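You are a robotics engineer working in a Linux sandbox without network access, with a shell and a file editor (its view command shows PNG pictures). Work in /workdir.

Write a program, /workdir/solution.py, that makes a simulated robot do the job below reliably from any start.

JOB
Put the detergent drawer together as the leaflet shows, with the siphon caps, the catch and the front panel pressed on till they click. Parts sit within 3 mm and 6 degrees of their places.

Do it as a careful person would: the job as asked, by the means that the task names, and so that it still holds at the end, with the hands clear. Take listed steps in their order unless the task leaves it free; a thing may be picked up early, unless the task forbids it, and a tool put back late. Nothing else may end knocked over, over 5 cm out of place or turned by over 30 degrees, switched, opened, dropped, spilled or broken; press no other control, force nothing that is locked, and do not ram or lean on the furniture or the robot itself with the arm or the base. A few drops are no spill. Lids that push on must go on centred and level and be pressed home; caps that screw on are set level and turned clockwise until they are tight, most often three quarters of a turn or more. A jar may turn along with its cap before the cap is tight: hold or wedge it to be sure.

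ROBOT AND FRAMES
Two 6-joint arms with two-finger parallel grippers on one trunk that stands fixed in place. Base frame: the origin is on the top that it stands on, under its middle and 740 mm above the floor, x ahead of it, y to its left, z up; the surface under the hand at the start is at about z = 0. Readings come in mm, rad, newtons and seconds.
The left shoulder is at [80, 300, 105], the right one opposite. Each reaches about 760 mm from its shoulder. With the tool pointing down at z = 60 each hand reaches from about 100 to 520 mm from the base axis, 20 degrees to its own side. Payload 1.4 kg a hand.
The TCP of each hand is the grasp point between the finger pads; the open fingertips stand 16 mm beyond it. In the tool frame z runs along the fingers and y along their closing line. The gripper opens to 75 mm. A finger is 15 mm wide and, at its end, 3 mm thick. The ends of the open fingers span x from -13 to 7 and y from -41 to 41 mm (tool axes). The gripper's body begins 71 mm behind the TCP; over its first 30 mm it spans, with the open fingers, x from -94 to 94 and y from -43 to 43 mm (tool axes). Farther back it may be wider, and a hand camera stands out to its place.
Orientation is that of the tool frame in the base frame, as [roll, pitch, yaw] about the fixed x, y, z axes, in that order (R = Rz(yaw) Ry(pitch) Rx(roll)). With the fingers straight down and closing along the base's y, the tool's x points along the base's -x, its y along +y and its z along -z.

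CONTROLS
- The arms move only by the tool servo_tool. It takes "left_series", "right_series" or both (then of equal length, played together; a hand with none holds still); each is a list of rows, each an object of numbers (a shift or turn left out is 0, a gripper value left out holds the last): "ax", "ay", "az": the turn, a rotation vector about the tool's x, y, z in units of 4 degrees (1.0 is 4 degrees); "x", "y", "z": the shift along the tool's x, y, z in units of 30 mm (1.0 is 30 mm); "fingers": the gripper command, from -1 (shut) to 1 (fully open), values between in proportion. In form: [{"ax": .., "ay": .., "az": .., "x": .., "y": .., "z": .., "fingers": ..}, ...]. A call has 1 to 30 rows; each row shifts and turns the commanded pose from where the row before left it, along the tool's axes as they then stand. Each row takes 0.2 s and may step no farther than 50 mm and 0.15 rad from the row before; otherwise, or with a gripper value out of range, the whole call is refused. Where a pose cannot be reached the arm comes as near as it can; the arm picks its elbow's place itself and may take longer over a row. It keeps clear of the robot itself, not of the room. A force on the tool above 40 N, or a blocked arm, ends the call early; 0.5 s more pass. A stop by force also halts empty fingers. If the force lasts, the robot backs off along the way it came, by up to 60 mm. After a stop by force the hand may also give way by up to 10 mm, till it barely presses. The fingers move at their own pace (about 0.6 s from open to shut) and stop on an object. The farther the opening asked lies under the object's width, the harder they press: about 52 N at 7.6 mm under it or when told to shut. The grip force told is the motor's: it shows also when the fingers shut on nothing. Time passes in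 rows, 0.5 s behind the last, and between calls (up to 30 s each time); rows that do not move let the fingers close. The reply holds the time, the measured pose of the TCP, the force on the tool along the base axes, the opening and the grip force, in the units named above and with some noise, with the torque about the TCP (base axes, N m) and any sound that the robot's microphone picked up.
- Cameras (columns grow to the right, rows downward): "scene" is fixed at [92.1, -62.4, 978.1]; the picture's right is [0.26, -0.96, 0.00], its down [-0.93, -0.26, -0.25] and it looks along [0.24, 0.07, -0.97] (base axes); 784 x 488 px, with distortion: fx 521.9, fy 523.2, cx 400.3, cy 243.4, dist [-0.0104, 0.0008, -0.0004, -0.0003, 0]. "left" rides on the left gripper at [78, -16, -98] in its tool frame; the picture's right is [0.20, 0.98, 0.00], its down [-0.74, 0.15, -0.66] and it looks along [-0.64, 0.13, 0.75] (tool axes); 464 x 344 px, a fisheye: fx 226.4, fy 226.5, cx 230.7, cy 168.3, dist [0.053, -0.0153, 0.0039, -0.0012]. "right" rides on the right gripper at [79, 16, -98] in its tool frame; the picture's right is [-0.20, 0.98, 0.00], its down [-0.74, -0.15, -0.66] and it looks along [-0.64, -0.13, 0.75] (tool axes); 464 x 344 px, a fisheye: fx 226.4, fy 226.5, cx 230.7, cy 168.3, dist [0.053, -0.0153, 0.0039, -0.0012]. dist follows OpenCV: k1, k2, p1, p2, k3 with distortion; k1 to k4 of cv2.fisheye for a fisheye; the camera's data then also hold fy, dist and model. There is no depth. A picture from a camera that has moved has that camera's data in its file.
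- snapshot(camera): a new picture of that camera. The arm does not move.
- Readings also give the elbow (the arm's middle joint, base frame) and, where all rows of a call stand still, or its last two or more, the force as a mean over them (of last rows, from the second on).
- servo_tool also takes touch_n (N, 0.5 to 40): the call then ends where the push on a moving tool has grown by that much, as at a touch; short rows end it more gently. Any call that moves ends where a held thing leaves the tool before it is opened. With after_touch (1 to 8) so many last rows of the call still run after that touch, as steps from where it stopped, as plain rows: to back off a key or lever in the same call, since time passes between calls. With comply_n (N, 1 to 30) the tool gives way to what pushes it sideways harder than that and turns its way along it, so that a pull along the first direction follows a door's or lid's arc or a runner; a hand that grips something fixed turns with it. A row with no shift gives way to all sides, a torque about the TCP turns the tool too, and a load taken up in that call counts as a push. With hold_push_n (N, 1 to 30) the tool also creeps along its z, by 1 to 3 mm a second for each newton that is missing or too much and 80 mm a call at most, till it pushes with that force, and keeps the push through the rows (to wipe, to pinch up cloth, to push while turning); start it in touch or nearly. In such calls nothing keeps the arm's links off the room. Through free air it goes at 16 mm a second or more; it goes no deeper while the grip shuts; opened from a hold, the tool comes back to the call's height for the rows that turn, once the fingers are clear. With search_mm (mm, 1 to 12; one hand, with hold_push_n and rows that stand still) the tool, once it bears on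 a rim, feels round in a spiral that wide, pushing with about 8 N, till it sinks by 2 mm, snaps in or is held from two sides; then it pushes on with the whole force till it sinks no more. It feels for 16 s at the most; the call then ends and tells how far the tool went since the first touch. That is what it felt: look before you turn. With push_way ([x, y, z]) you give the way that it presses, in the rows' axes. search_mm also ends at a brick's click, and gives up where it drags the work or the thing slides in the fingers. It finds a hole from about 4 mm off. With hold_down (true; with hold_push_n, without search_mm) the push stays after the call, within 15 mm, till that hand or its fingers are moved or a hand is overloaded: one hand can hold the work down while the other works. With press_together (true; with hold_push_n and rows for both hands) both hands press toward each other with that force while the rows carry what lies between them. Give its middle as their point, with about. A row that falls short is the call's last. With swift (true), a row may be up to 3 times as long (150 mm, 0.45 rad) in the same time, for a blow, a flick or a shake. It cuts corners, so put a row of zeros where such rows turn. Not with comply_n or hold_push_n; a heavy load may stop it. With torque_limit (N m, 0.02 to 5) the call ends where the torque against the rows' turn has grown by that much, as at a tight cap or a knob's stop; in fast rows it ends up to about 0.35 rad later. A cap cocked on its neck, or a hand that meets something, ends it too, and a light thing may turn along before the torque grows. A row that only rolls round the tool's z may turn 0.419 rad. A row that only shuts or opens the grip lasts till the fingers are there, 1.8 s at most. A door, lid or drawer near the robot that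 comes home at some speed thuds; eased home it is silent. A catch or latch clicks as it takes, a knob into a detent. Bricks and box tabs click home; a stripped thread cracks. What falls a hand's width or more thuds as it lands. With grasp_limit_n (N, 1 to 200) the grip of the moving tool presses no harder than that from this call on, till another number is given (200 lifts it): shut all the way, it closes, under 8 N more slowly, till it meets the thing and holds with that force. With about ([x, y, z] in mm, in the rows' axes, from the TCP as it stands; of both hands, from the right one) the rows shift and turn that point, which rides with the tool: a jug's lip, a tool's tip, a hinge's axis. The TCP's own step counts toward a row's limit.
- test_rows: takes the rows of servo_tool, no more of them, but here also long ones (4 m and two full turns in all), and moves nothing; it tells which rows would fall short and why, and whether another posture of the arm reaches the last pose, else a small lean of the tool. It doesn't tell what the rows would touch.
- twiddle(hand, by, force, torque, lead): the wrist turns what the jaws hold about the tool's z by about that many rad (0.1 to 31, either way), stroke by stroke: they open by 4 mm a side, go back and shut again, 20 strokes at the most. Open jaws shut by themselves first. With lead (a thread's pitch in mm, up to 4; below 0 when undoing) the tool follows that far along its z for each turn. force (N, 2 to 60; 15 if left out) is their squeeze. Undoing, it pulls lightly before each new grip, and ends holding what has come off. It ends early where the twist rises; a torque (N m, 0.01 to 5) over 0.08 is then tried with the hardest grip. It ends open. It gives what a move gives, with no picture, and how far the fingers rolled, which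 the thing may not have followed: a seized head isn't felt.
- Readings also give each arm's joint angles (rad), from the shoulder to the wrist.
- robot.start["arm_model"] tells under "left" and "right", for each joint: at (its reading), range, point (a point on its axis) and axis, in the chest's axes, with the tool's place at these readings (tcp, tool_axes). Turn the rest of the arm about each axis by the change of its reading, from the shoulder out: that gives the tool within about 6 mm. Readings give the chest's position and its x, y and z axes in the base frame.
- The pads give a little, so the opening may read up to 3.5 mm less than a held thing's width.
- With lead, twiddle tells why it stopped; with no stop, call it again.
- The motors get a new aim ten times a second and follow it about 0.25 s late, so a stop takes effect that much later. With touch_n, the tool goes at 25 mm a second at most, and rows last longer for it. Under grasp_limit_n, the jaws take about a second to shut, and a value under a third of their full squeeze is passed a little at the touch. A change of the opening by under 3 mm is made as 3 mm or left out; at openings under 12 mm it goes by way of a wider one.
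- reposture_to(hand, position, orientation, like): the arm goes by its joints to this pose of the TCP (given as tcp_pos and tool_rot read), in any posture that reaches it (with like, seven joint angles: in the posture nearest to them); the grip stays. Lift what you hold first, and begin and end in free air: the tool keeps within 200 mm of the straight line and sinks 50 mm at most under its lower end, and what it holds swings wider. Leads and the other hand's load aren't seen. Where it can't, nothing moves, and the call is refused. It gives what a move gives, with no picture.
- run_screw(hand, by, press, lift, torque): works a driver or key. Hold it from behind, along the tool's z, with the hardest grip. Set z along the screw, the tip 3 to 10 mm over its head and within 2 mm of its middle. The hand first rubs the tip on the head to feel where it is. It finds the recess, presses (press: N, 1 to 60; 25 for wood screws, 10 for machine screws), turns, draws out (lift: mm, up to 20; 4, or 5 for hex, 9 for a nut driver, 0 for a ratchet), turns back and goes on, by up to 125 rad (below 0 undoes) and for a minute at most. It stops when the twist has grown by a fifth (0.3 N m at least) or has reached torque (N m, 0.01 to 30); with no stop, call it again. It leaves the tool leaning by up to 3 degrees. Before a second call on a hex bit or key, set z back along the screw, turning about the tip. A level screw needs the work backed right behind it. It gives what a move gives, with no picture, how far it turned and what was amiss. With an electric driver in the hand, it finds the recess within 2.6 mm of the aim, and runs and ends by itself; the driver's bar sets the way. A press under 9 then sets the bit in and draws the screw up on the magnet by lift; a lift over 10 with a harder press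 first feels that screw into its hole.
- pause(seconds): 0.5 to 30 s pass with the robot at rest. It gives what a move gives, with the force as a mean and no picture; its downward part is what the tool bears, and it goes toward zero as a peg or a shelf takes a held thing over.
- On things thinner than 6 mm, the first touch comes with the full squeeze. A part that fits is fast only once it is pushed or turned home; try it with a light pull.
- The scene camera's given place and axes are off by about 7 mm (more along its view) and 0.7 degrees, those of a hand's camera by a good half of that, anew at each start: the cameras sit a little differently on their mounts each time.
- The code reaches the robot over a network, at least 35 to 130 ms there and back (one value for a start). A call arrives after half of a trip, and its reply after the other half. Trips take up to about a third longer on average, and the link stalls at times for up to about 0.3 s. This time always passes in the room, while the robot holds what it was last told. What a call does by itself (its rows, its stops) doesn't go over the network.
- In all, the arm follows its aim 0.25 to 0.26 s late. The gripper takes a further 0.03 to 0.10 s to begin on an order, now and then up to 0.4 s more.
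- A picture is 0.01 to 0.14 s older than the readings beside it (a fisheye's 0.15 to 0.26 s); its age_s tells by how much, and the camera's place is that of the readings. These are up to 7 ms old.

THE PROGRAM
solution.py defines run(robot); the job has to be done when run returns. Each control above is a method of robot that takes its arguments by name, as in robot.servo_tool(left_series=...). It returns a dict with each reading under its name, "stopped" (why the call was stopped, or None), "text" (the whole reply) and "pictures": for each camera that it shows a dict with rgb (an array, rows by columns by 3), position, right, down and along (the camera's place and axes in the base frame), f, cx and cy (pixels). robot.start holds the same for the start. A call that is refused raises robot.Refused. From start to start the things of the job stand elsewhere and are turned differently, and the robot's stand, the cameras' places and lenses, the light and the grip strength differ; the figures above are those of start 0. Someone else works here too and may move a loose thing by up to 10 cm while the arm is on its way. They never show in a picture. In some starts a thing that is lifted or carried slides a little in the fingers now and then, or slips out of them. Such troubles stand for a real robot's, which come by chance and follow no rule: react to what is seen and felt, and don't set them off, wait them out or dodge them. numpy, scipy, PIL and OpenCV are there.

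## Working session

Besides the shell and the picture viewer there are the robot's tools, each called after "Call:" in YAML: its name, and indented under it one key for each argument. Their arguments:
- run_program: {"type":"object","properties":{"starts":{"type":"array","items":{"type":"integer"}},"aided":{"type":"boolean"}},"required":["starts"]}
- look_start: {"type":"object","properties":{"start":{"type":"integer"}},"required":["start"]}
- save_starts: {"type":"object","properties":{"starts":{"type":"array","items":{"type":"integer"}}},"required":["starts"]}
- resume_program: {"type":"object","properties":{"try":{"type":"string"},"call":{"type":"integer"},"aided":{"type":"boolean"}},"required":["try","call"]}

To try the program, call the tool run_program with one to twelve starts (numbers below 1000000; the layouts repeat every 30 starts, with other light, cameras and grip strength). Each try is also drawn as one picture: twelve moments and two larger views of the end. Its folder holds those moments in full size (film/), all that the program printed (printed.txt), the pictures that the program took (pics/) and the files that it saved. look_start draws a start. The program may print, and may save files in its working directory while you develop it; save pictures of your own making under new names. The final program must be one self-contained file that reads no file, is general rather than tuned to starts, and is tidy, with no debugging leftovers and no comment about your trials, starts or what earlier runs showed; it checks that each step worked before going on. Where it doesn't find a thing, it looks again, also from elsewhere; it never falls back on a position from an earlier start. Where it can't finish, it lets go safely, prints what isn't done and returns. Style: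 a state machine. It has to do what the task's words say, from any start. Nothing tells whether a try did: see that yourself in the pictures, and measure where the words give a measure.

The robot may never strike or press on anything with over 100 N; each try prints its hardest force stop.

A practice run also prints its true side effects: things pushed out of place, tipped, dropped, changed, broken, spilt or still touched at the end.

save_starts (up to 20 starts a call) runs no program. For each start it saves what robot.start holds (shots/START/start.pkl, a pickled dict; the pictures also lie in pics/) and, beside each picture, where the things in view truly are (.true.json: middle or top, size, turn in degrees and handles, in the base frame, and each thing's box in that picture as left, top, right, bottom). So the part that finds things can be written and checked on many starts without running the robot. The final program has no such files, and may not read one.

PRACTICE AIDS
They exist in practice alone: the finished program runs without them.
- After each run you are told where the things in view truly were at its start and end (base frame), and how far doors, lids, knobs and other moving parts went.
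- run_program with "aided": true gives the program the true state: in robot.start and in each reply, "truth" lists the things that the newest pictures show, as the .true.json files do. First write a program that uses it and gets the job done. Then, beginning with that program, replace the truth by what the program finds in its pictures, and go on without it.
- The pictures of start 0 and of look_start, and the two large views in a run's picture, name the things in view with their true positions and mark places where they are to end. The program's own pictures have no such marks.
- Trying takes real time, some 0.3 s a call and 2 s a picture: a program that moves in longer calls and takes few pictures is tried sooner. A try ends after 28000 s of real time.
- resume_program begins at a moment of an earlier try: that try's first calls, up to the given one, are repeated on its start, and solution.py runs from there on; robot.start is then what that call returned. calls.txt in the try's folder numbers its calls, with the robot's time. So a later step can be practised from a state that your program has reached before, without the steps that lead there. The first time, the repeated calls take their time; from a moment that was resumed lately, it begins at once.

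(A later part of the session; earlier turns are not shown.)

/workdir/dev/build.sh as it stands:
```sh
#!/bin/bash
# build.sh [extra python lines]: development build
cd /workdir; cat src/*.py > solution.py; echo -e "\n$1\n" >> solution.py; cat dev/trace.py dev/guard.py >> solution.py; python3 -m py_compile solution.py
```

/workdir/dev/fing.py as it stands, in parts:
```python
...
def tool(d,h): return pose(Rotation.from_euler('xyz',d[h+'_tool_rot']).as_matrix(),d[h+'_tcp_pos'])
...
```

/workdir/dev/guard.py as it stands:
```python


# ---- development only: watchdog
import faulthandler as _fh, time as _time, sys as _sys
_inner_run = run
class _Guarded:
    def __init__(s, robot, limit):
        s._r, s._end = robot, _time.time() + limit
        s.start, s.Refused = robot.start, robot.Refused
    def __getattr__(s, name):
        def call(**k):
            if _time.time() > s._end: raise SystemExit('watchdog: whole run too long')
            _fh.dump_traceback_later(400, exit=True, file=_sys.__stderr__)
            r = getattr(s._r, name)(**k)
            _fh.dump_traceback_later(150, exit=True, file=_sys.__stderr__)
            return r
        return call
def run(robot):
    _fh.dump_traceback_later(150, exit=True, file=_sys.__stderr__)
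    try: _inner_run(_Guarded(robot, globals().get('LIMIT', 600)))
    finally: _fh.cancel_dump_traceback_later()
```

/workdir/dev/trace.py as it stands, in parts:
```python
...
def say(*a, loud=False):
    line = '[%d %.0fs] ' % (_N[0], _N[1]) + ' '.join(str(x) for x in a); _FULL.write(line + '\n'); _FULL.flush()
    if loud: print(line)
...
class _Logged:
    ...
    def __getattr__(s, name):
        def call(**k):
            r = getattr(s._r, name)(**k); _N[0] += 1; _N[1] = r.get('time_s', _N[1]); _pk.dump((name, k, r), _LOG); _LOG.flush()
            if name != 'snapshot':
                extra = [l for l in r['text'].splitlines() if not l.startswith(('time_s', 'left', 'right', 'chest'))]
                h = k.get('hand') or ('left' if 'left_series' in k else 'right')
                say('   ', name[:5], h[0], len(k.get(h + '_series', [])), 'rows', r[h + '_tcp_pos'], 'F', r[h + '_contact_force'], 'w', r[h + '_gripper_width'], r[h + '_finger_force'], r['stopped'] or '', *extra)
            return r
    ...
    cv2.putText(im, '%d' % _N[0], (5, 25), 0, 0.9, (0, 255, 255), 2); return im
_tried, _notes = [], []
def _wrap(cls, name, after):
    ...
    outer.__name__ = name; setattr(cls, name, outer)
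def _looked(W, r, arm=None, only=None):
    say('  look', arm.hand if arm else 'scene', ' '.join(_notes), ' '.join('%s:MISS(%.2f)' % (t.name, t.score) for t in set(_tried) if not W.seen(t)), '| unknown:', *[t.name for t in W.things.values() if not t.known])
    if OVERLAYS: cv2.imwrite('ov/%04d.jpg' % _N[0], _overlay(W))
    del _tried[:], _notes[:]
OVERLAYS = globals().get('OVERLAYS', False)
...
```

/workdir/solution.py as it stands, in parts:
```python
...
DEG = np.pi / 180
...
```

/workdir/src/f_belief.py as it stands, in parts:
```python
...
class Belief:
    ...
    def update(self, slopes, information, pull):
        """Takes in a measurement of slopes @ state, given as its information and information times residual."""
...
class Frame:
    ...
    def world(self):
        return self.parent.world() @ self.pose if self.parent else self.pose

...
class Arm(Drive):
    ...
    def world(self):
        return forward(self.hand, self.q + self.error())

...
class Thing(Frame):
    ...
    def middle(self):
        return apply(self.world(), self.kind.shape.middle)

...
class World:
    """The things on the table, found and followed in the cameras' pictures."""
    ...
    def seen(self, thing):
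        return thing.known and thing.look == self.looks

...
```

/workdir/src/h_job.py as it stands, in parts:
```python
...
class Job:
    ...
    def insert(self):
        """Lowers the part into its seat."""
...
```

```bash
cd /workdir && df -h . && free -g && python3 - <<'E'
p='dev/trace.py'; s=open(p).read()
s=s.replace('''            if name != 'snapshot':
''','''            if name == 'snapshot': _truth[:] = r.get('truth', [])
            else:
''')
s=s.replace("_tried, _notes = [], []","_tried, _notes, _truth = [], [], []")
s=s.replace('''    if OVERLAYS:''','''    if _truth: say('    vs truth', *[_versus(t) for t in W.things.values() if W.seen(t) or t in _tried])
    if OVERLAYS:''')
s=s.replace('''def _looked(''','''_NAMES = {'drawer':'detergent drawer','leaflet':'detergent drawer leaflet','panel':'drawer front panel','basket':'tablet basket','catch':'release catch','gate':'liquid gate','first cap':'siphon cap','second cap':'siphon cap'}
def _versus(t):
    c = [x for x in _truth if x['name'] == _NAMES.get(t.name, t.name)]
    if not c or t.kind is LEAFLET: return ''
    m = t.middle(); x = min(c, key=lambda x: np.linalg.norm(m - x['centre'])); T = t.world()
    return '%s(%.0f %.0f %.0f t%.0f/%.0f y%.0f/%.0f)' % (t.name.split()[0], *(m - x['centre']), np.arccos(np.clip(T[2, 2], -1, 1)) / DEG, x['tilt'], np.arctan2(T[1, 0], T[0, 0]) / DEG, x['yaw'])
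def _dump(W):
    names = {id(t): n for n, t in W.things.items()}; names.update({id(a.tool): a.hand for a in W.arms})
    return dict(cov=W.belief.cov.copy(), overhead=W.overhead.pose, arms=[(a.q, a.errors.copy(), a.width, a.tool.pose, a.camera.pose) for a in W.arms],
                things={n: ({k: v for k, v in vars(t).items() if k not in ('belief', 'parent', 'kind')}, names.get(id(t.parent))) for n, t in W.things.items()}, looks=W.looks)
_look0 = World.look
def _look1(W, arm=None, only=None):
    _pk.dump(('belief', dict(arm=arm and arm.hand, only=only and [t.name for t in only], n=_N[0] + 1), _dump(W)), _LOG); return _look0(W, arm, only)
World.look = _look1
def _looked(''')
open(p,'w').write(s)
E
dev/build.sh "LIMIT=3000; OVERLAYS=True" && mkdir -p /tmp/t && cd /tmp/t && timeout 100 python3 -c "
import sys; sys.path.insert(0,'/workdir')
import solution as S
print([n for n,f in vars(S.Job).items() if callable(f) and f.__code__.co_name=='outer'])"
```

```text
Filesystem      Size  Used Avail Use% Mounted on
/dev/vda        252G  1.7G   80G   3% /
               total        used        free      shared  buff/cache   available
Mem:               3           0           3           0           0           3
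Swap:              0           0           0
['off_goal', 'sink', 'survey', 'search', 'next_step', 'give_up', 'plan', 'inspect', 'reach', 'grip', 'carry', 'set_down', 'align', 'insert', 'press', 'release', 'check', 'recover', 'finish']
```

Call:
run_program:
  starts: [0,1,23]
  aided: true

```text
start 0: the program crashed; ended at 739 s after 493 calls; force stops 0; side effects: dd bleach siphon is still touched; picture: runs/012_start0/film.png
truly, at the start (base frame, mm): detergent drawer middle [278.0, 41.0, 23.0], turned -73.0 degrees; softener cup middle [57.0, -114.0, 28.0], turned -145.0 degrees; bleach cup middle [472.0, -24.0, 28.0], turned -19.0 degrees; tablet basket middle [310.0, 374.0, 28.0], turned 64.0 degrees; liquid gate middle [348.0, -260.0, 37.0], turned -90.0 degrees; siphon cap middle [241.0, -213.0, 34.0], turned -108.0 degrees; siphon cap middle [347.0, -171.0, 14.0], turned -56.0 degrees; release catch middle [316.0, -101.0, 14.0], turned -91.0 degrees; drawer front panel middle [234.0, 243.0, 15.0], turned 159.0 degrees; detergent drawer leaflet middle [654.0, 38.0, 133.0], turned -93.0 degrees
truly, at the end (base frame, mm): detergent drawer middle [278.0, 41.0, 23.0], turned -73.0 degrees; softener cup middle [229.0, -12.0, 32.0], turned 107.0 degrees; bleach cup middle [304.0, -467.0, 382.0], turned 99.0 degrees; tablet basket middle [196.0, 47.0, 32.0], turned -73.0 degrees; liquid gate middle [331.0, 89.0, 35.0], turned -73.0 degrees; siphon cap middle [241.0, -213.0, 34.0], turned -108.0 degrees; siphon cap middle [295.0, -462.0, 385.0], turned -72.0 degrees; release catch middle [376.0, 33.0, 48.0], turned -72.0 degrees; drawer front panel middle [234.0, 243.0, 15.0], turned 159.0 degrees
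(arm near the robot's body); the commanded pose is now the measured one
[35 64s] recover panel cpu 13
[37 69s] search panel cpu 13
[37 69s] plan panel left w 11 pad [72. 14. 38.] +45 -45 [241. 242.  14.] [218. 203.   0.]
halted: the arm fell short
[40 77s] recover panel cpu 13
[42 82s] search panel cpu 13
[42 82s] plan panel left w 11 pad [72. 14. 38.] +45 -45 [241. 242.  14.] [219. 204.   0.]
halted: the arm fell short
[46 86s] recover panel cpu 14
[48 88s] search panel cpu 14
[48 88s] plan panel left w 11 pad [72. 14. 38.] +45 -45 [241. 242.  14.] [219. 164.   0.]
halted: stopped in row 4 (left hand): the arm was blocked (arm near the robot's body); the commanded pose is now the measured one
[50 91s] recover panel cpu 14
[52 96s] search panel cpu 14
[52 96s] plan panel left w 11 pad [72. 14. 38.] +45 -45 [241. 242.  14.] [219. 164.   0.]
halted: the arm fell short
[54 101s] recover panel cpu 15
[56 106s] search panel cpu 15
[56 106s] plan panel left w 11 pad [72. 14. 38.] +45 -45 [241. 242.  14.] [219. 164.   0.]
halted: the arm fell short
[58 109s] recover panel cpu 15
[60 114s] search panel cpu 15
[60 114s] give_up panel cpu 15
[60 114s] plan catch right w 20 pad [ 0.  0. 29.] -15 -15 [ 325. -104.   14.] final
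[192 273s] checked catch tries 5 [-0.37 -1.23  3.04 -0.11  0.74  0.11] 
[192 273s] plan gate right w 12 pad [ 0.  0. 58.] -30 -30 [ 357. -264.   37.] final
[234 330s] checked gate tries 1 [ 0.31 -1.37  2.29 -2.52 -0.83 -0.01] 
[234 330s] plan basket left w 50 pad [ 0.  0. 55.] +0 +0 [314. 375.  28.] final
[271 387s] checked basket tries 1 [-1.08 -0.47  1.45  0.04  0.66  0.06] 
[271 387s] plan bleach cup left w 50 pad [ 0.  0. 57.] +30 +30 [479. -25.  28.] final
[310 453s] checked bleach cup tries 1 [-0.22  0.87  1.41  0.47  0.36  0.29] 
[310 453s] plan softener cup right w 50 pad [ 0.  0. 57.] -15 -15 [  63. -118.   28.] final
[379 550s] checked softener cup tries 2 [ 0.16  0.54  0.83  0.41  0.2  -0.26] 
[379 550s] plan first cap right w 18 pad [ 0.  0. 26.] +19 +19 [ 353. -173.   14.] [ 332. -169.   11.]
[406 595s] plan first cap right w 16 pad [ 0.  0. 66.] -41 +45 [ 299. -164.   14.] final
halted: stopped in row 1 (right hand): the arm was blocked; the commanded pose is now the measured one
[454 665s] recover first cap cpu 60
[457 669s] search first cap cpu 60
[462 677s] plan first cap right w 16 pad [ 0.  0. 64.] +15 +15 [320.  14.  34.] final
[475 701s] recover first cap cpu 64
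[478 705s] search first cap cpu 64
watchdog: whole run too long

start 1: the program crashed; ended at 723 s after 478 calls; force stops 0; side effects: dd soft siphon is still touched; picture: runs/012_start1/film.png
truly, at the start (base frame, mm): detergent drawer middle [372.0, 3.0, 23.0], turned -93.0 degrees; softener cup middle [132.0, -94.0, 28.0], turned 139.0 degrees; bleach cup middle [442.0, 161.0, 28.0], turned -57.0 degrees; tablet basket middle [549.0, 34.0, 28.0], turned 9.0 degrees; liquid gate middle [398.0, -310.0, 37.0], turned -90.0 degrees; siphon cap middle [333.0, -229.0, 14.0], turned 23.0 degrees; siphon cap middle [541.0, -116.0, 14.0], turned 125.0 degrees; release catch middle [335.0, -110.0, 14.0], turned -61.0 degrees; drawer front panel middle [304.0, 233.0, 15.0], turned 94.0 degrees; detergent drawer leaflet middle [708.0, 37.0, 133.0], turned -88.0 degrees
truly, at the end (base frame, mm): detergent drawer middle [372.0, 4.0, 23.0], turned -92.0 degrees; softener cup middle [309.0, -30.0, 32.0], turned 88.0 degrees; bleach cup middle [396.0, -34.0, 32.0], turned -92.0 degrees; tablet basket middle [297.0, 36.0, 32.0], turned -92.0 degrees; liquid gate middle [438.0, 31.0, 35.0], turned 87.0 degrees; siphon cap middle [397.0, -33.0, 88.0], turned -78.0 degrees; siphon cap middle [541.0, -116.0, 14.0], turned 125.0 degrees; release catch middle [462.0, -37.0, 48.0], turned -91.0 degrees; drawer front panel middle [181.0, -2.0, 15.0], turned -86.0 degrees; detergent drawer leaflet middle [708.0, 37.0, 133.0], turned -88.0 degrees
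[12 38s] search  cpu 14
[12 38s] plan panel left w 11 pad [72. 13. 28.] +0 +0 [290. 238.  14.] [251. 165.  18.]
[35 71s] plan panel left w 11 pad [-72.  14.  28.] +45 -45 [258. 204.  14.] [260. 164.   0.]
[65 116s] plan panel left w 18 pad [ 0. -9. 64.] +0 +0 [264. 160.  36.] final
[201 292s] checked panel tries 10 [ 4.05  1.8  98.72  1.33 -1.34 -0.02] 
[201 292s] plan catch right w 20 pad [ 0.  0. 29.] -15 -15 [ 325. -106.   14.] final
[247 354s] checked catch tries 1 [-0.22 -0.61  3.92 -0.11  0.03  0.51] 
[247 354s] plan gate right w 12 pad [ 0.  0. 58.] -30 -30 [ 392. -306.   37.] final
[289 414s] checked gate tries 1 [ 1.17 -0.32  0.9  -0.29 -0.48 -0.63] 
[289 414s] plan basket left w 46 pad [ 0.  0. 48.] -30 -30 [537.  43.  28.] [ 380. -120.    0.]
[292 424s] search basket cpu 48
[296 440s] plan basket left w 46 pad [ 0.  0. 48.] -30 -30 [537.  48.  28.] [300. 160.   0.]
[327 493s] plan basket left w 50 pad [ 0.  0. 59.] +0 +0 [301. 159.  28.] final
[362 545s] checked basket tries 3 [-0.1  -0.07  2.1  -0.04 -0.5   0.72] 
[362 545s] plan bleach cup left w 60 pad [ 0.  0. 57.] -15 -15 [428. 168.  28.] final
[409 609s] checked bleach cup tries 1 [ 0.09 -0.22  1.2  -0.05 -0.09  0.31] 
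[409 609s] plan softener cup right w 3 pad [  0. -37.  56.] -15 -15 [ 103. -112.   28.] final
[452 675s] checked softener cup tries 1 [-0.39 -0.25  1.98  0.13  0.08 -0.12] 
[452 675s] plan first cap right w 16 pad [ 0.  0. 66.] -41 +45 [ 326. -225.   14.] final
watchdog: whole run too long

start 23: the program crashed; ended at 767 s after 437 calls; force stops 0; side effects: dd gate is still touched; picture: runs/012_start23/film.png
truly, at the start (base frame, mm): detergent drawer middle [347.0, 10.0, 23.0], turned -62.0 degrees; softener cup middle [547.0, -257.0, 28.0], turned 106.0 degrees; bleach cup middle [459.0, 240.0, 28.0], turned -151.0 degrees; tablet basket middle [109.0, 165.0, 28.0], turned 156.0 degrees; liquid gate middle [398.0, -310.0, 37.0], turned -90.0 degrees; siphon cap middle [231.0, -171.0, 14.0], turned 35.0 degrees; siphon cap middle [462.0, -230.0, 34.0], turned -90.0 degrees; release catch middle [470.0, -145.0, 14.0], turned -63.0 degrees; drawer front panel middle [313.0, 256.0, 36.0], turned -85.0 degrees; detergent drawer leaflet middle [633.0, 20.0, 133.0], turned -95.0 degrees
truly, at the end (base frame, mm): detergent drawer middle [354.0, -10.0, 23.0], turned -55.0 degrees; softener cup middle [547.0, -257.0, 28.0], turned 106.0 degrees; bleach cup middle [459.0, 240.0, 28.0], turned -151.0 degrees; tablet basket middle [109.0, 165.0, 28.0], turned 156.0 degrees; liquid gate middle [400.0, -311.0, 37.0], turned -90.0 degrees; siphon cap middle [205.0, -218.0, 14.0], turned 148.0 degrees; siphon cap middle [462.0, -230.0, 34.0], turned -90.0 degrees; release catch middle [450.0, 13.0, 48.0], turned -54.0 degrees; drawer front panel middle [166.0, -122.0, 26.0], turned -71.0 degrees; detergent drawer leaflet middle [633.0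, 20.0, 133.0], turned -95.0 degrees
[12 38s] search  cpu 14
[12 38s] plan panel left w 18 pad [ 0. -9. 66.] -15 -15 [309. 257.  36.] final
[216 283s] checked panel tries 10 [ 7.33  0.23 92.39  1.27  2.49  0.2 ] 
[216 283s] plan catch right w 20 pad [ 0.  5. 29.] -15 -15 [ 467. -144.   14.] final
halted: stopped in row 4 (right hand): the arm was blocked; the commanded pose is now the measured one
[283 371s] recover catch cpu 43
[286 375s] search catch cpu 43
[327 480s] search catch cpu 66
[367 584s] search catch cpu 90
[407 695s] search catch cpu 115
[415 717s] inspect catch cpu 121
[417 725s] inspect catch cpu 122
[420 735s] inspect catch cpu 124
[422 738s] inspect catch cpu 125
[425 747s] inspect catch cpu 126
[427 750s] give_up catch cpu 127
[427 750s] plan gate right w 36 pad [ 0.  4. 61.] -34 -30 [ 394. -310.   37.] final
watchdog: whole run too long
```

```bash
cd /workdir/runs/012_start0 && head -80 trace.txt | cut -c1-260
```

```text
[0 0s] survey  cpu 0
[1 6s]     servo l 25 rows [349.0, 340.3, 254.0] F [0.8, -0.3, 2.8] w 0.0 39.6 
[2 12s]     servo r 26 rows [348.0, -342.6, 253.3] F [-0.1, 1.3, 2.8] w 0.0 39.8 
[3 12s]   look scene fingers:0.61/62%/x6 fingers:0.63/62%/x6 drawer:0.92/91%/x2 leaflet:0.75/66%/x4 panel:0.78/100%/x3 softener:0.82/76%/x4 bleach:0.86/100%/x1 basket:0.75/100%/x3 catch:0.87/65%/x3 stand:0.76/89%/x6 gate:0.82/76%/x3 first:0.75/100%/x4 second:0
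[3 12s]     vs truth drawer(-17 9 -0 t0/0 y-73/-73)  panel(-18 10 -1 t90/90 y159/159) softener(-17 7 -0 t0/0 y35/-145) bleach(-17 9 -0 t0/0 y161/-19) basket(-17 11 -0 t0/0 y63/64) catch(-16 7 -0 t0/0 y89/-91)  gate(-16 7 -0 t3/3 y90/-90) first(-17 7 -0 t86/86 
[4 12s]   look left drawer:0.80/100%/x9 panel:0.68/95%/x24 bleach:0.82/100%/x6 softener:0.79/100%/x1 stand:0.72/82%/x1 gate:0.67/75%/x3 first:0.50/100%/x2 second:0.65/100%/x2 leaflet:0.97/44%/x12 catch:0.85/100%/x2  | unknown:
[4 12s]     vs truth drawer(-2 -3 -0 t0/0 y-73/-73)  panel(-2 -4 -1 t90/90 y159/159) softener(-5 -4 -0 t0/0 y35/-145) bleach(-3 -6 -0 t0/0 y161/-19) catch(-4 -6 -0 t0/0 y89/-91)  gate(-4 -6 -0 t3/3 y89/-90) first(-5 -6 -0 t86/86 y-148/-56) second(-5 -5 -1 t0/0
[5 12s]   look right drawer:0.84/100%/x7 panel:0.68/99%/x1 stand:0.82/48%/x3 gate:0.61/63%/x3 softener:0.84/100%/x1 second:0.74/100%/x3 first:0.73/99%/x3 bleach:0.83/100%/x1 basket:0.74/100%/x3 catch:0.89/100%/x3 leaflet:0.92/42%/x14  | unknown:
[5 12s]     vs truth drawer(5 3 -0 t0/0 y-73/-73)  panel(4 3 -1 t90/90 y159/159) softener(4 1 -0 t0/0 y35/-145) bleach(5 3 -0 t0/0 y161/-19) basket(5 5 -0 t0/0 y64/64) catch(5 1 -0 t0/0 y89/-91)  gate(6 2 -0 t3/3 y90/-90) first(4 2 -0 t86/86 y-147/-56) second(
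[6 23s]     servo l 13 rows [287.1, 26.7, 265.5] F [-5.0, 2.6, -5.8] w 0.0 40.4 
[7 23s]   look left drawer:0.91/86%/x6 panel:0.72/100%/x6 bleach:0.78/100%/x2 stand:0.64/22%/x0 first:0.66/100%/x2 basket:0.81/35%/x2 catch:0.65/100%/x9 leaflet:0.91/58%/x19  | unknown:
[7 23s]     vs truth drawer(8 -2 -0 t0/0 y-73/-73)  panel(7 -2 -1 t90/90 y160/159) bleach(8 -2 -0 t0/0 y161/-19) basket(7 1 -0 t0/0 y65/64) catch(8 -3 -0 t0/0 y89/-91)  first(8 -3 -0 t86/86 y-147/-56)
[8 27s]     servo l 13 rows [272.5, 443.0, 388.8] F [0.3, -2.0, -3.6] w 0.0 39.8 
[9 30s]     servo r 13 rows [286.2, -26.4, 266.7] F [-4.1, -3.7, -6.9] w 0.0 39.4 
[10 30s]   look right drawer:0.91/98%/x5 softener:0.87/69%/x5 bleach:0.82/55%/x1 stand:0.81/74%/x2 gate:0.69/76%/x3 second:0.68/100%/x4 first:0.65/100%/x1 catch:0.67/100%/x6 leaflet:0.87/65%/x20  | unknown:
[10 30s]     vs truth drawer(9 -1 -0 t0/0 y-73/-73)  softener(8 -3 -0 t0/0 y35/-145) bleach(9 -1 -0 t0/0 y161/-19) catch(9 -3 -0 t0/0 y89/-91)  gate(10 -2 -0 t3/3 y90/-90) first(9 -2 -0 t86/86 y-147/-56) second(9 -3 -1 t0/0 y-0/-108)
[11 34s]     servo r 13 rows [271.0, -438.8, 387.0] F [0.8, 2.1, -4.4] w 0.0 40.2 
[12 34s]   look scene drawer:0.90/90%/x3 panel:0.80/100%/x4 softener:0.82/76%/x7 stand:0.86/79%/x4 bleach:0.86/100%/x1 gate:0.79/78%/x2 basket:0.81/100%/x3 second:0.66/85%/x1 first:0.75/100%/x3 leaflet:0.81/66%/x3 catch:0.84/65%/x4  | unknown:
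[12 34s]     vs truth drawer(9 -1 -0 t0/0 y-73/-73)  panel(7 -1 -1 t90/90 y160/159) softener(8 -3 -0 t0/0 y35/-145) bleach(9 -1 -0 t0/0 y161/-19) basket(7 1 -0 t0/0 y65/64) catch(9 -3 -0 t0/0 y89/-91)  gate(10 -2 -0 t3/3 y90/-90) first(9 -2 -0 t86/86 y-147/-56
[12 34s] search  cpu 10
[12 34s] next_step  cpu 10
[12 34s] plan panel cpu 10
[12 34s] plan panel left w 11 pad [72. 14. 38.] +45 -45 [241. 242.  14.] [219. 164.   0.]
[12 34s] reach panel cpu 11
[13 39s]     servo l 16 rows [166.7, 272.4, 108.5] F [0.3, 1.5, 1.1] w 74.4 0.1 
[14 39s]   look left drawer:0.91/32%/x12 panel:0.88/88%/x15  | unknown:
[14 39s]     vs truth drawer(9 -1 -0 t0/0 y-73/-73) panel(7 -1 -1 t90/90 y160/159)
[14 39s] grip panel cpu 11
[15 40s]     servo l 8 rows [166.1, 271.1, 104.7] F [-0.2, 1.1, 2.2] w 31.2 0.1 
[15 40s] recover panel cpu 11
[16 41s]     servo l 3 rows [166.9, 270.6, 105.8] F [3.3, 2.7, 0.9] w 31.2 0.0 
[17 42s]     servo r 3 rows [272.8, -441.7, 388.5] F [-1.7, -0.2, -6.8] w 0.0 40.0 
[17 42s] search panel cpu 11
[17 42s] plan panel cpu 11
[17 42s] plan panel left w 11 pad [72. 14. 38.] +45 -45 [241. 242.  14.] [219. 164.   0.]
[17 42s] reach panel cpu 11
[18 43s]     repos l 0 rows [166.7, 270.7, 105.8] F [-0.5, -0.4, -1.8] w 31.2 0.1 
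[19 45s]     servo l 4 rows [166.5, 270.7, 99.1] F [0.4, 0.4, 2.0] w 75.2 0.0 
[20 45s]   look left drawer:0.91/30%/x5 panel:0.87/87%/x19  | unknown:
[20 45s]     vs truth drawer(9 -1 -0 t0/0 y-73/-73) panel(7 -1 -1 t90/90 y160/159)
[20 45s] grip panel cpu 12
[21 46s]     servo l 8 rows [166.5, 270.3, 98.8] F [-0.1, 0.5, 2.1] w 30.8 0.2 
[21 46s] recover panel cpu 12
[22 47s]     servo l 3 rows [166.0, 270.6, 99.5] F [-0.2, -1.1, -2.3] w 30.8 0.0 
[23 49s]     servo r 3 rows [275.9, -444.3, 391.6] F [-1.2, 0.4, -7.1] w 0.0 40.2 
[23 49s] search panel cpu 12
[23 49s] plan panel cpu 12
[23 49s] plan panel left w 11 pad [72. 14. 38.] +45 -45 [241. 242.  14.] [219. 204.   0.]
[23 49s] reach panel cpu 12
[24 50s]     repos l 0 rows [166.1, 270.6, 99.5] F [-0.1, 0.0, -0.9] w 30.8 0.1 
[25 51s]     servo l 4 rows [167.4, 271.5, 100.6] F [-2.2, -1.8, 1.1] w 74.8 0.0 stopped in row 4 (left hand): the arm was blocked (arm near the robot's body); the commanded pose is now the measured one stops so far: 1 stopped in row 4 (left hand): the arm was
[25 51s] recover panel cpu 12
[26 55s]     servo l 15 rows [162.3, 269.4, 124.3] F [0.0, -1.5, -3.7] w 74.8 0.0  stops so far: 1
[27 56s]     servo r 3 rows [278.5, -446.5, 392.9] F [-1.0, 1.7, -6.5] w 0.0 39.6  stops so far: 1
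[27 56s] search panel cpu 12
[27 56s] plan panel cpu 12
[27 56s] plan panel left w 11 pad [72. 14. 38.] +45 -45 [241. 242.  14.] [219. 204.   0.]
[27 56s] reach panel cpu 12
[28 57s]     repos l 0 rows [162.5, 269.4, 124.5] F [1.0, -0.6, -2.1] w 74.8 0.1  stops so far: 1
[29 59s]     servo l 6 rows [166.0, 271.6, 108.9] F [-3.9, -2.1, -2.2] w 74.8 0.1  stops so far: 1
[30 59s]   look left drawer:0.90/36%/x2 panel:0.89/88%/x18  | unknown:
[30 59s]     vs truth drawer(9 -1 -0 t0/0 y-73/-73) panel(7 -1 -1 t90/90 y160/159)
[30 59s] grip panel cpu 13
[31 60s]     servo l 8 rows [165.9, 271.4, 108.4] F [-1.3, 1.2, 0.9] w 31.2 0.1  stops so far: 1
[31 60s] recover panel cpu 13
[32 61s]     servo l 3 rows [165.8, 271.4, 109.7] F [1.4, 3.3, 0.4] w 31.2 0.0  stops so far: 1
[33 62s]     servo r 3 rows [281.8, -449.0, 394.5] F [-1.1, 1.7, -7.0] w 0.0 40.2  stops so far: 1
[33 62s] search panel cpu 13
[33 62s] plan panel cpu 13
[33 62s] plan panel left w 11 pad [72. 14. 38.] +45 -45 [241. 242.  14.] [219. 164.   0.]
[33 62s] reach panel cpu 13
[34 63s]     repos l 0 rows [165.7, 271.3, 109.7] F [-1.6, -0.4, -0.8] w 31.2 0.2  stops so far: 1
[35 64s]     servo l 4 rows [166.4, 271.7, 107.6] F [0.0, -0.6, -0.3] w 74.8 0.1 stopped in row 4 (left hand): the arm was blocked (arm near the robot's body); the commanded pose is now the measured one stops so far: 2 stopped in row 4 (left hand): the arm was
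[35 64s] recover panel cpu 13
[36 68s]     servo l 15 rows [159.2, 269.5, 127.9] F [0.7, -0.8, -1.6] w 74.8 0.1  stops so far: 2
[37 69s]     servo r 3 rows [285.4, -450.7, 394.2] F [-1.3, 0.3, -6.8] w 0.0 39.8  stops so far: 2
[37 69s] search panel cpu 13
[37 69s] plan panel cpu 13
[37 69s] plan panel left w 11 pad [72. 14. 38.] +45 -45 [241. 242.  14.] [218. 203.   0.]
[37 69s] reach panel cpu 13
```

View /workdir/runs/012_start1/film.png

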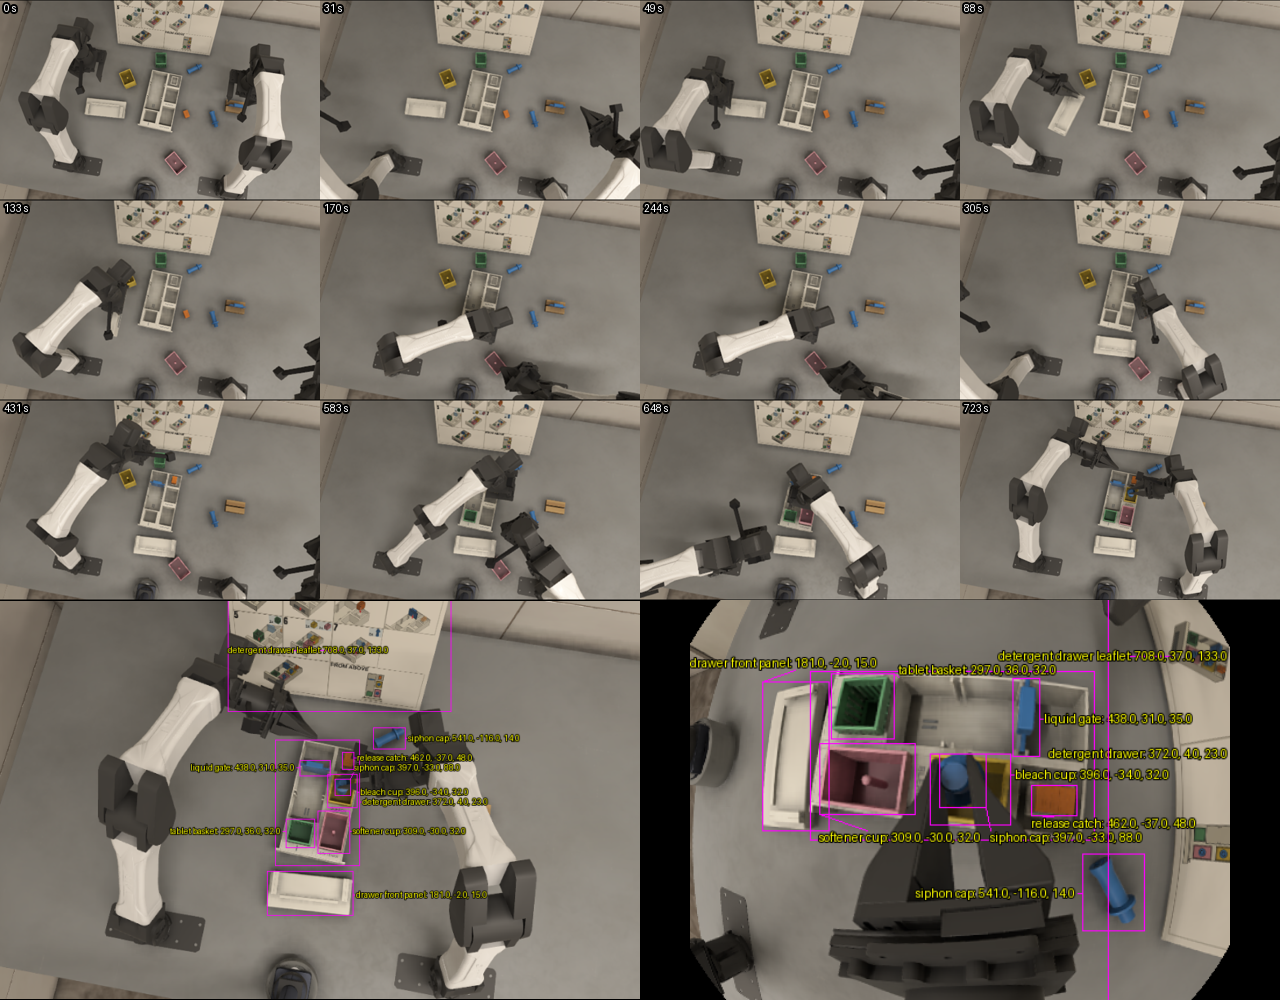

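```bash
cd /workdir && cat > dev/rl.py <<'E'
"reading a run's log"
import pickle,glob
def load(run):
    f=open(glob.glob('/workdir/runs/'+run+'*/log.pkl')[0] if '/' not in run else run,'rb'); out=[]
    while True:
        try: out.append(pickle.load(f))
        except Exception: break
    calls=[c for c in out if c[0]!='belief']; beliefs={c[1]['n']:c for c in out if c[0]=='belief'}
    return calls,beliefs
E
cd dev; python3 - <<'E'
from rl import *
C,B=load('012_start0')
for i in (15,25): print(C[i][2]['text'][:1500]); print([k for k in C[i][2]])
import collections
cnt=collections.Counter()
for r in ('012_start0','012_start1','012_start23'):
    C,B=load(r)
    for i,c in enumerate(C[1:],1):
        if c[0]!='snapshot':
            for l in c[2]['text'].splitlines():
                if not l.startswith(('time_s','left_','right_','chest','left joints','right joints','stops so far')): print(r,i,l[:230])
E
```

```text
time_s: 39.9
left_tcp_pos: [166.1, 271.1, 104.7]
left_tool_rot: [-3.032, -0.621, -2.067]
left_contact_force: [-0.2, 1.1, 2.2]
left_moment: [0.01, 0.1, -0.1]
left_gripper_width: 31.2
left_finger_force: 0.1
left_joint angles: [-0.562, -0.154, 0.0, 2.32, 1.484, 1.182, 0.447]
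left_elbow: [43.0, 289.0, 366.0]
left hand out of reach, approached as far as the arm can: row 2 (row 2: the arm would meet the robot's body; short by 5.0 mm and 0.017 rad)
right_tcp_pos: [270.5, -439.7, 388.0]
right_tool_rot: [-3.142, 1.009, 2.541]
right_contact_force: [0.2, 1.2, -3.6]
right_moment: [0.1, 0.05, 0.04]
right_gripper_width: 0.0
right_finger_force: 40.2
right_joint angles: [-0.571, -0.379, 0.0, 1.255, 1.255, 1.597, 0.016]
right_elbow: [-5.0, -258.2, 350.0]
left joints allow a turn about the tool's z of: [0.698, -0.698]
chest position: [0.1, 0.1, 104.9]
chest axes: [[1.0, 0.0, 0.0], [0.0, 1.0, 0.0], [0.0, 0.0, 1.0]]
['stopped', 'text', 'time_s', 'left_tcp_pos', 'left_tool_rot', 'left_contact_force', 'left_moment', 'left_gripper_width', 'left_finger_force', 'left_joint angles', 'left_elbow', 'left hand out of reach, approached as far as the arm can', 'right_tcp_pos', 'right_tool_rot', 'right_contact_force', 'right_moment', 'right_gripper_width', 'right_finger_force', 'right_joint angles', 'right_elbow', "left joints allow a turn about the tool's z of", 'chest position', 'chest axes', 'truth', 'pictures']
time_s: 51.0
left_tcp_pos: [167.4, 271.5, 100.6]
left_tool_rot: [-3.005, -0.597, -2.077]
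left_contact_force: [-2.2, -1.8, 1.1]
left_moment: [-0.01, 0.01, 0.01]
left_gripper_width: 74.8
left_finger_force: 0.0
left_joint angles: [-0.564, -0.171, 0.0, 2.335, 1.456, 1.175, 0.445]
left_elbow: [38.9, 287.0, 364.9]
right_tcp_pos: [275.8, -444.0, 391.6]
right_tool_rot: [-3.133, 0.997, 2.541]
right_contact_force: [0.1, 0.2, -1.1]
right_moment: [0.03, -0.03, 0.04]
right_gripper_width: 0.0
right_finger_force: 40.0
right_joint angles: [-0.569, -0.333, 0.0, 1.199, 1.279, 1.606, 0.017]
right_elbow: [3.8, -264.1, 355.0]
left joints allow a turn about the tool's z of: [0.698, 0.0]
chest position: [0.1, 0.1, 104.9]
chest axes: [[1.0, 0.0, 0.0], [0.0, 1.0, 0.0], [0.0, 0.0, 1.0]]
stops so far: 1
stopped in row 4 (left hand): the arm was blocked (arm near the robot's body); the commanded pose is now the measured one
['stopped', 'text', 'time_s', 'left_tcp_pos', 'left_tool_rot', 'left_contact_force', 'left_moment', 'left_gripper_width', 'left_finger_force', 'left_joint angles', 'left_elbow', 'right_tcp_pos', 'right_tool_rot', 'right_contact_force', 'right_moment', 'right_gripper_width', 'right_finger_force', 'right_joint angles', 'right_elbow', "left joints allow a turn about the tool's z of", 'chest position', 'chest axes', 'stops so far', 'stopped in row 4 (left hand)', 'truth', 'pictures']
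012_start0 15 left hand out of reach, approached as far as the arm can: row 2 (row 2: the arm would meet the robot's body; short by 5.0 mm and 0.017 rad)
012_start0 21 left hand out of reach, approached as far as the arm can: row 1 (row 1: the arm would meet the robot's body; short by 5.0 mm and 0.035 rad)
012_start0 25 stopped in row 4 (left hand): the arm was blocked (arm near the robot's body); the commanded pose is now the measured one
012_start0 31 left hand out of reach, approached as far as the arm can: row 2 (row 2: the arm would meet the robot's body; short by 11.0 mm and 0.0 rad)
012_start0 35 stopped in row 4 (left hand): the arm was blocked (arm near the robot's body); the commanded pose is now the measured one
012_start0 40 left hand out of reach, approached as far as the arm can: row 21 (row 21: the arm would meet the robot's body; short by 7.0 mm and 0.035 rad)
012_start0 46 left hand out of reach, approached as far as the arm can: row 2 (row 2: the arm would meet the robot's body; short by 13.0 mm and 0.017 rad)
012_start0 50 stopped in row 4 (left hand): the arm was blocked (arm near the robot's body); the commanded pose is now the measured one
012_start0 54 left hand out of reach, approached as far as the arm can: row 20 (row 20: the arm would meet the robot's body; short by 7.0 mm and 0.035 rad)
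012_start0 58 left hand out of reach, approached as far as the arm can: row 7 (row 7: the arm would meet the robot's body; short by 5.0 mm and 0.07 rad)
012_start0 184 heard: snap
012_start0 451 heard: snap
012_start0 454 stopped in row 1 (right hand): the arm was blocked; the commanded pose is now the measured one
012_start1 238 heard: snap
012_start23 281 heard: snap
012_start23 283 stopped in row 4 (right hand): the arm was blocked; the commanded pose is now the measured one
```

```bash
cd /workdir/runs/012_start1 && awk '/^\[65 /,/^\[105 /' trace.txt | cut -c1-230
```

```text
[65 116s]   look left drawer:0.46/64%/x4 panel:0.64/100%/x7  | unknown:
[65 116s]     vs truth drawer(-11 6 -0 t0/0 y-92/-93) panel(-13 3 -0 t0/0 y1/-1)
[65 116s] plan panel cpu 18
[65 116s] plan panel left w 18 pad [ 0. -9. 64.] +0 +0 [264. 160.  36.] final
[65 116s] reach panel cpu 18
[66 120s]     servo l 17 rows [274.0, 139.5, 108.7] F [-4.2, 5.0, -2.7] w 75.0 0.1 
[67 120s]   look left drawer:0.82/67%/x2 panel:0.65/91%/x18 bleach:0.76/89%/x1  | unknown:
[67 120s]     vs truth drawer(-11 5 -0 t0/0 y-91/-93) panel(-15 3 -0 t0/0 y0/-1) bleach(-13 6 -0 t0/0 y124/-57)
[67 120s] grip panel cpu 18
[68 122s]     servo l 4 rows [272.9, 142.5, 103.2] F [-0.1, -0.9, 3.4] w 38.1 0.2 
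[69 124s]     servo l 9 rows [272.7, 142.6, 94.6] F [0.4, 0.4, 2.6] w 38.1 0.2 
[70 124s]   look left drawer:0.78/89%/x13 panel:0.64/91%/x10  | unknown:
[70 124s]     vs truth drawer(-11 5 -0 t0/0 y-91/-93) panel(-15 3 -0 t0/0 y0/-1)
[70 124s]   off 1.61 [ 0.29  1.09 -1.74] [0.42 0.51 0.7 ] sd [0.27 0.24 0.34 0.18 0.21 0.24] lead [ 2. -7. -9.  3.  2.  3.] inhand 
[71 126s]     servo l 9 rows [272.6, 141.2, 97.2] F [1.3, 1.3, 3.5] w 38.1 0.1 
[72 126s]   look left drawer:0.78/89%/x1 panel:0.65/91%/x2  | unknown:
[72 126s]     vs truth drawer(-11 5 -0 t0/0 y-92/-93) panel(-15 3 -0 t0/0 y0/-1)
[72 126s]   off 0.65 [ 0.38 -0.36  0.7 ] [ 0.09 -0.19  0.36] sd [0.26 0.23 0.32 0.17 0.21 0.23] lead [ 2. -5. -8.  3.  0. -3.] inhand 
[73 129s]     servo l 7 rows [271.4, 141.6, 71.3] F [0.2, 0.5, 2.6] w 38.1 0.1 
[73 129s]   sink 25.1 went 25.8 vs seat 
[74 129s]   look left drawer:0.77/82%/x0 panel:0.53/90%/x2  | unknown:
[74 129s]     vs truth drawer(-11 5 -0 t0/0 y-92/-93) panel(-15 3 -0 t0/0 y0/-1)
[75 130s]     servo l 2 rows [271.5, 141.5, 70.9] F [-1.3, 2.5, 3.6] w 18.9 46.9 
[76 133s]     servo l 11 rows [272.2, 141.9, 164.2] F [-3.6, 4.3, -4.0] w 18.9 47.5 
[76 133s] carry panel cpu 19
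[77 133s]   look left drawer:0.78/100%/x1 panel:MISS(0.27) | unknown:
[77 133s]     vs truth drawer(-11 5 -0 t0/0 y-92/-93) panel(-13 3 0 t0/0 y1/-1)
[78 137s]     servo l 15 rows [230.6, -8.4, 163.9] F [-3.0, 5.8, -4.4] w 18.9 47.0 
[79 137s]   look left drawer:0.73/79%/x6 softener:0.78/100%/x5 catch:0.71/78%/x6 panel:MISS(0.46) | unknown:
[79 137s]     vs truth drawer(-11 5 -0 t0/0 y-92/-93) panel(-12 3 -0 t1/1 y-91/-93) softener(-11 0 0 t0/0 y140/139) catch(-9 4 -0 t0/0 y120/-61)
[79 137s] align panel cpu 20
[80 139s]     servo l 5 rows [233.0, -7.9, 137.0] F [2.5, -6.1, 2.5] w 18.9 46.5 
[81 143s]     servo r 17 rows [107.3, -107.5, 181.9] F [3.7, -0.7, 2.2] w 0.0 40.7 
[82 146s]     servo l 9 rows [232.5, -8.9, 120.9] F [3.9, -6.2, 1.7] w 18.9 46.8 
[83 146s]   look left drawer:0.79/80%/x6 panel:MISS(0.49) | unknown:
[83 146s]     vs truth drawer(-11 5 -0 t0/0 y-92/-93) panel(-11 2 0 t0/1 y-92/-93)
[84 146s]   look right drawer:0.47/27%/x7 panel:0.72/88%/x26  | unknown:
[84 146s]     vs truth drawer(-11 5 -0 t0/0 y-92/-93) panel(-9 4 3 t3/1 y-92/-93)
[84 146s]   off 3.91 [3.83 0.22 0.14] [ 0.88 -2.92 -0.04] sd [0.71 0.6  0.69 0.44 0.39 0.46] lead [ -1.  -2. -10.   6.   1.  -5.] inhand [-0.27  0.01 -2.85 -3.05  0.81 -0.02]
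[85 148s]     servo l 9 rows [233.6, -7.6, 121.6] F [4.2, -6.9, 1.7] w 18.9 47.2 
[86 148s]   look left drawer:0.80/79%/x1 panel:MISS(0.41) | unknown:
[86 148s]     vs truth drawer(-11 5 -0 t0/0 y-92/-93) panel(-9 3 3 t1/2 y-92/-93)
[87 148s]   look right drawer:0.49/30%/x10 panel:0.62/88%/x5  | unknown:
[87 148s]     vs truth drawer(-11 5 -0 t0/0 y-92/-93) panel(-8 3 4 t1/2 y-92/-93)
[87 148s]   off 2.63 [2.13 0.89 1.63] [ 0.55 -0.35 -0.16] sd [0.57 0.53 0.61 0.36 0.3  0.36] lead [-1. -8. -1. -2. -5. -3.] inhand [-0.41  0.16 -3.67 -3.16  0.94 -0.06]
[88 152s]     servo l 9 rows [232.5, -7.2, 121.6] F [4.9, -7.3, 2.4] w 18.9 47.0 
[89 152s]   look left drawer:0.80/79%/x1 panel:MISS(0.42) | unknown:
[89 152s]     vs truth drawer(-11 5 -0 t0/0 y-92/-93) panel(-9 4 3 t0/3 y-91/-93)
[90 152s]   look right drawer:0.50/30%/x9 panel:0.57/88%/x8  | unknown:
[90 152s]     vs truth drawer(-11 5 -0 t0/0 y-92/-93) panel(-8 4 4 t0/3 y-91/-93)
[90 152s]   off 1.44 [0.73 0.62 2.14] [0.02 0.05 0.28] sd [0.5  0.49 0.57 0.32 0.26 0.3 ] lead [ 2. -5.  1. -5. -4. -5.] inhand [-0.62  0.32 -4.33 -3.12  1.05 -0.13]
[91 154s]     servo l 9 rows [232.0, -8.3, 126.3] F [4.0, -7.3, 6.3] w 18.7 45.9 
[92 154s]   look left drawer:0.80/79%/x2 panel:MISS(0.39) | unknown:
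[92 154s]     vs truth drawer(-11 5 -0 t0/0 y-92/-93) panel(-8 4 9 t2/2 y-92/-93)
[93 154s]   look right drawer:0.48/25%/x8 panel:0.64/87%/x127  | unknown:
[93 154s]     vs truth drawer(-11 5 -0 t0/0 y-92/-93) panel(-9 1 5 t1/2 y-91/-93)
[93 154s]   off 4.40 [ 1.26 -3.95  3.47] [ 0.4  -1.1   0.23] sd [0.63 0.55 0.64 0.35 0.31 0.34] lead [ -1.  17.  -1.   0. -11.   1.] inhand [-4.72  0.26 -0.83 -3.06  2.49 -0.91]
[94 157s]     servo l 9 rows [235.4, -3.7, 124.6] F [4.4, -5.1, 5.1] w 18.7 46.2 
[95 157s]   look left drawer:0.79/80%/x2 panel:MISS(0.26) | unknown:
[95 157s]     vs truth drawer(-11 5 -0 t0/0 y-92/-93) panel(-9 0 6 t0/3 y-91/-93)
[96 157s]   look right drawer:0.51/29%/x3 panel:0.67/88%/x4  | unknown:
[96 157s]     vs truth drawer(-11 5 -0 t0/0 y-92/-93) panel(-9 0 6 t0/3 y-91/-93)
[96 157s]   off 4.96 [3.44 0.22 1.92] [ 0.08 -0.24  1.01] sd [0.53 0.52 0.57 0.3  0.25 0.29] lead [  6.  14.  10.  -5. -13.  -3.] inhand [-5.    0.3  -0.99 -3.04  2.59 -1.25]
[97 160s]     servo l 9 rows [233.1, -4.4, 124.1] F [4.9, -4.1, 5.8] w 18.7 46.2 
[98 160s]   look left drawer:0.80/79%/x1 panel:MISS(0.36) | unknown:
[98 160s]     vs truth drawer(-11 5 -0 t0/0 y-92/-93) panel(-9 1 5 t1/2 y-91/-93)
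[99 160s]   look right drawer:0.47/30%/x7 panel:0.67/88%/x3  | unknown:
[99 160s]     vs truth drawer(-11 5 -0 t0/0 y-92/-93) panel(-9 0 6 t1/2 y-91/-93)
[99 160s]   off 2.98 [ 2.06 -0.67  1.75] [-0.08 -0.56  0.51] sd [0.48 0.49 0.54 0.27 0.22 0.26] lead [  3.  17.  12.  -1. -22.  -9.] inhand [-5.25  0.41 -1.34 -2.95  2.65 -1.44]
[99 160s] insert panel cpu 22
[100 164s]     servo l 10 rows [231.9, -3.0, 122.1] F [3.5, -2.1, 9.4] w 18.7 46.4 
[100 164s]   sink 12.1 went 2.3 vs seat [ 0.64  1.74 49.26  1.27 -1.23  0.56]
[101 166s]     servo l 7 rows [231.5, -2.2, 162.2] F [-3.3, 7.9, -5.5] w 18.7 45.9 
[101 166s] align panel cpu 22
[102 167s]     servo l 4 rows [231.7, -3.2, 128.7] F [3.1, -7.5, 3.0] w 18.7 46.1 
[103 170s]     servo l 9 rows [230.8, -1.8, 126.8] F [3.1, -6.0, 7.6] w 18.7 45.7 
[104 170s]   look left drawer:0.80/82%/x1 panel:MISS(0.35) | unknown:
[104 170s]     vs truth drawer(-10 5 -0 t0/0 y-92/-93) panel(-8 -0 6 t1/2 y-92/-94)
[104 170s]   off 3.08 [-0.76  2.4   4.77] [ 0.32 -0.46 -0.33] sd [0.59 0.53 0.63 0.29 0.25 0.28] lead [ -2.  16.   7. -15. -14.  -4.] inhand [-5.25  0.41 -1.35 -2.95  2.64 -1.44]
[105 172s]     servo l 9 rows [231.2, -1.5, 126.8] F [2.5, -6.2, 9.9] w 18.7 46.0 
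```

```bash
cd /workdir && cat > dev/ov.py <<'E'
"ov.py run n n n ...: overlays side by side"
import sys,glob,cv2,numpy as np
d=glob.glob('/workdir/runs/'+sys.argv[1])[0]; ims=[cv2.imread('%s/ov/%04d.jpg'%(d,int(n))) for n in sys.argv[2:]]
ims=[cv2.resize(i,(928,688)) if i.shape[1]!=928 else i for i in ims]
n=2 if len(ims)<5 else 3
while len(ims)%n: ims.append(ims[0]*0)
im=np.vstack([np.hstack(ims[i:i+n]) for i in range(0,len(ims),n)])
if n==3: im=cv2.resize(im,None,fx=2/3,fy=2/3,interpolation=cv2.INTER_AREA)
cv2.imwrite('/workdir/view/a.png',im)
E
python3 dev/ov.py 012_start1 70 77 83 84
```

```text
(no output)
```

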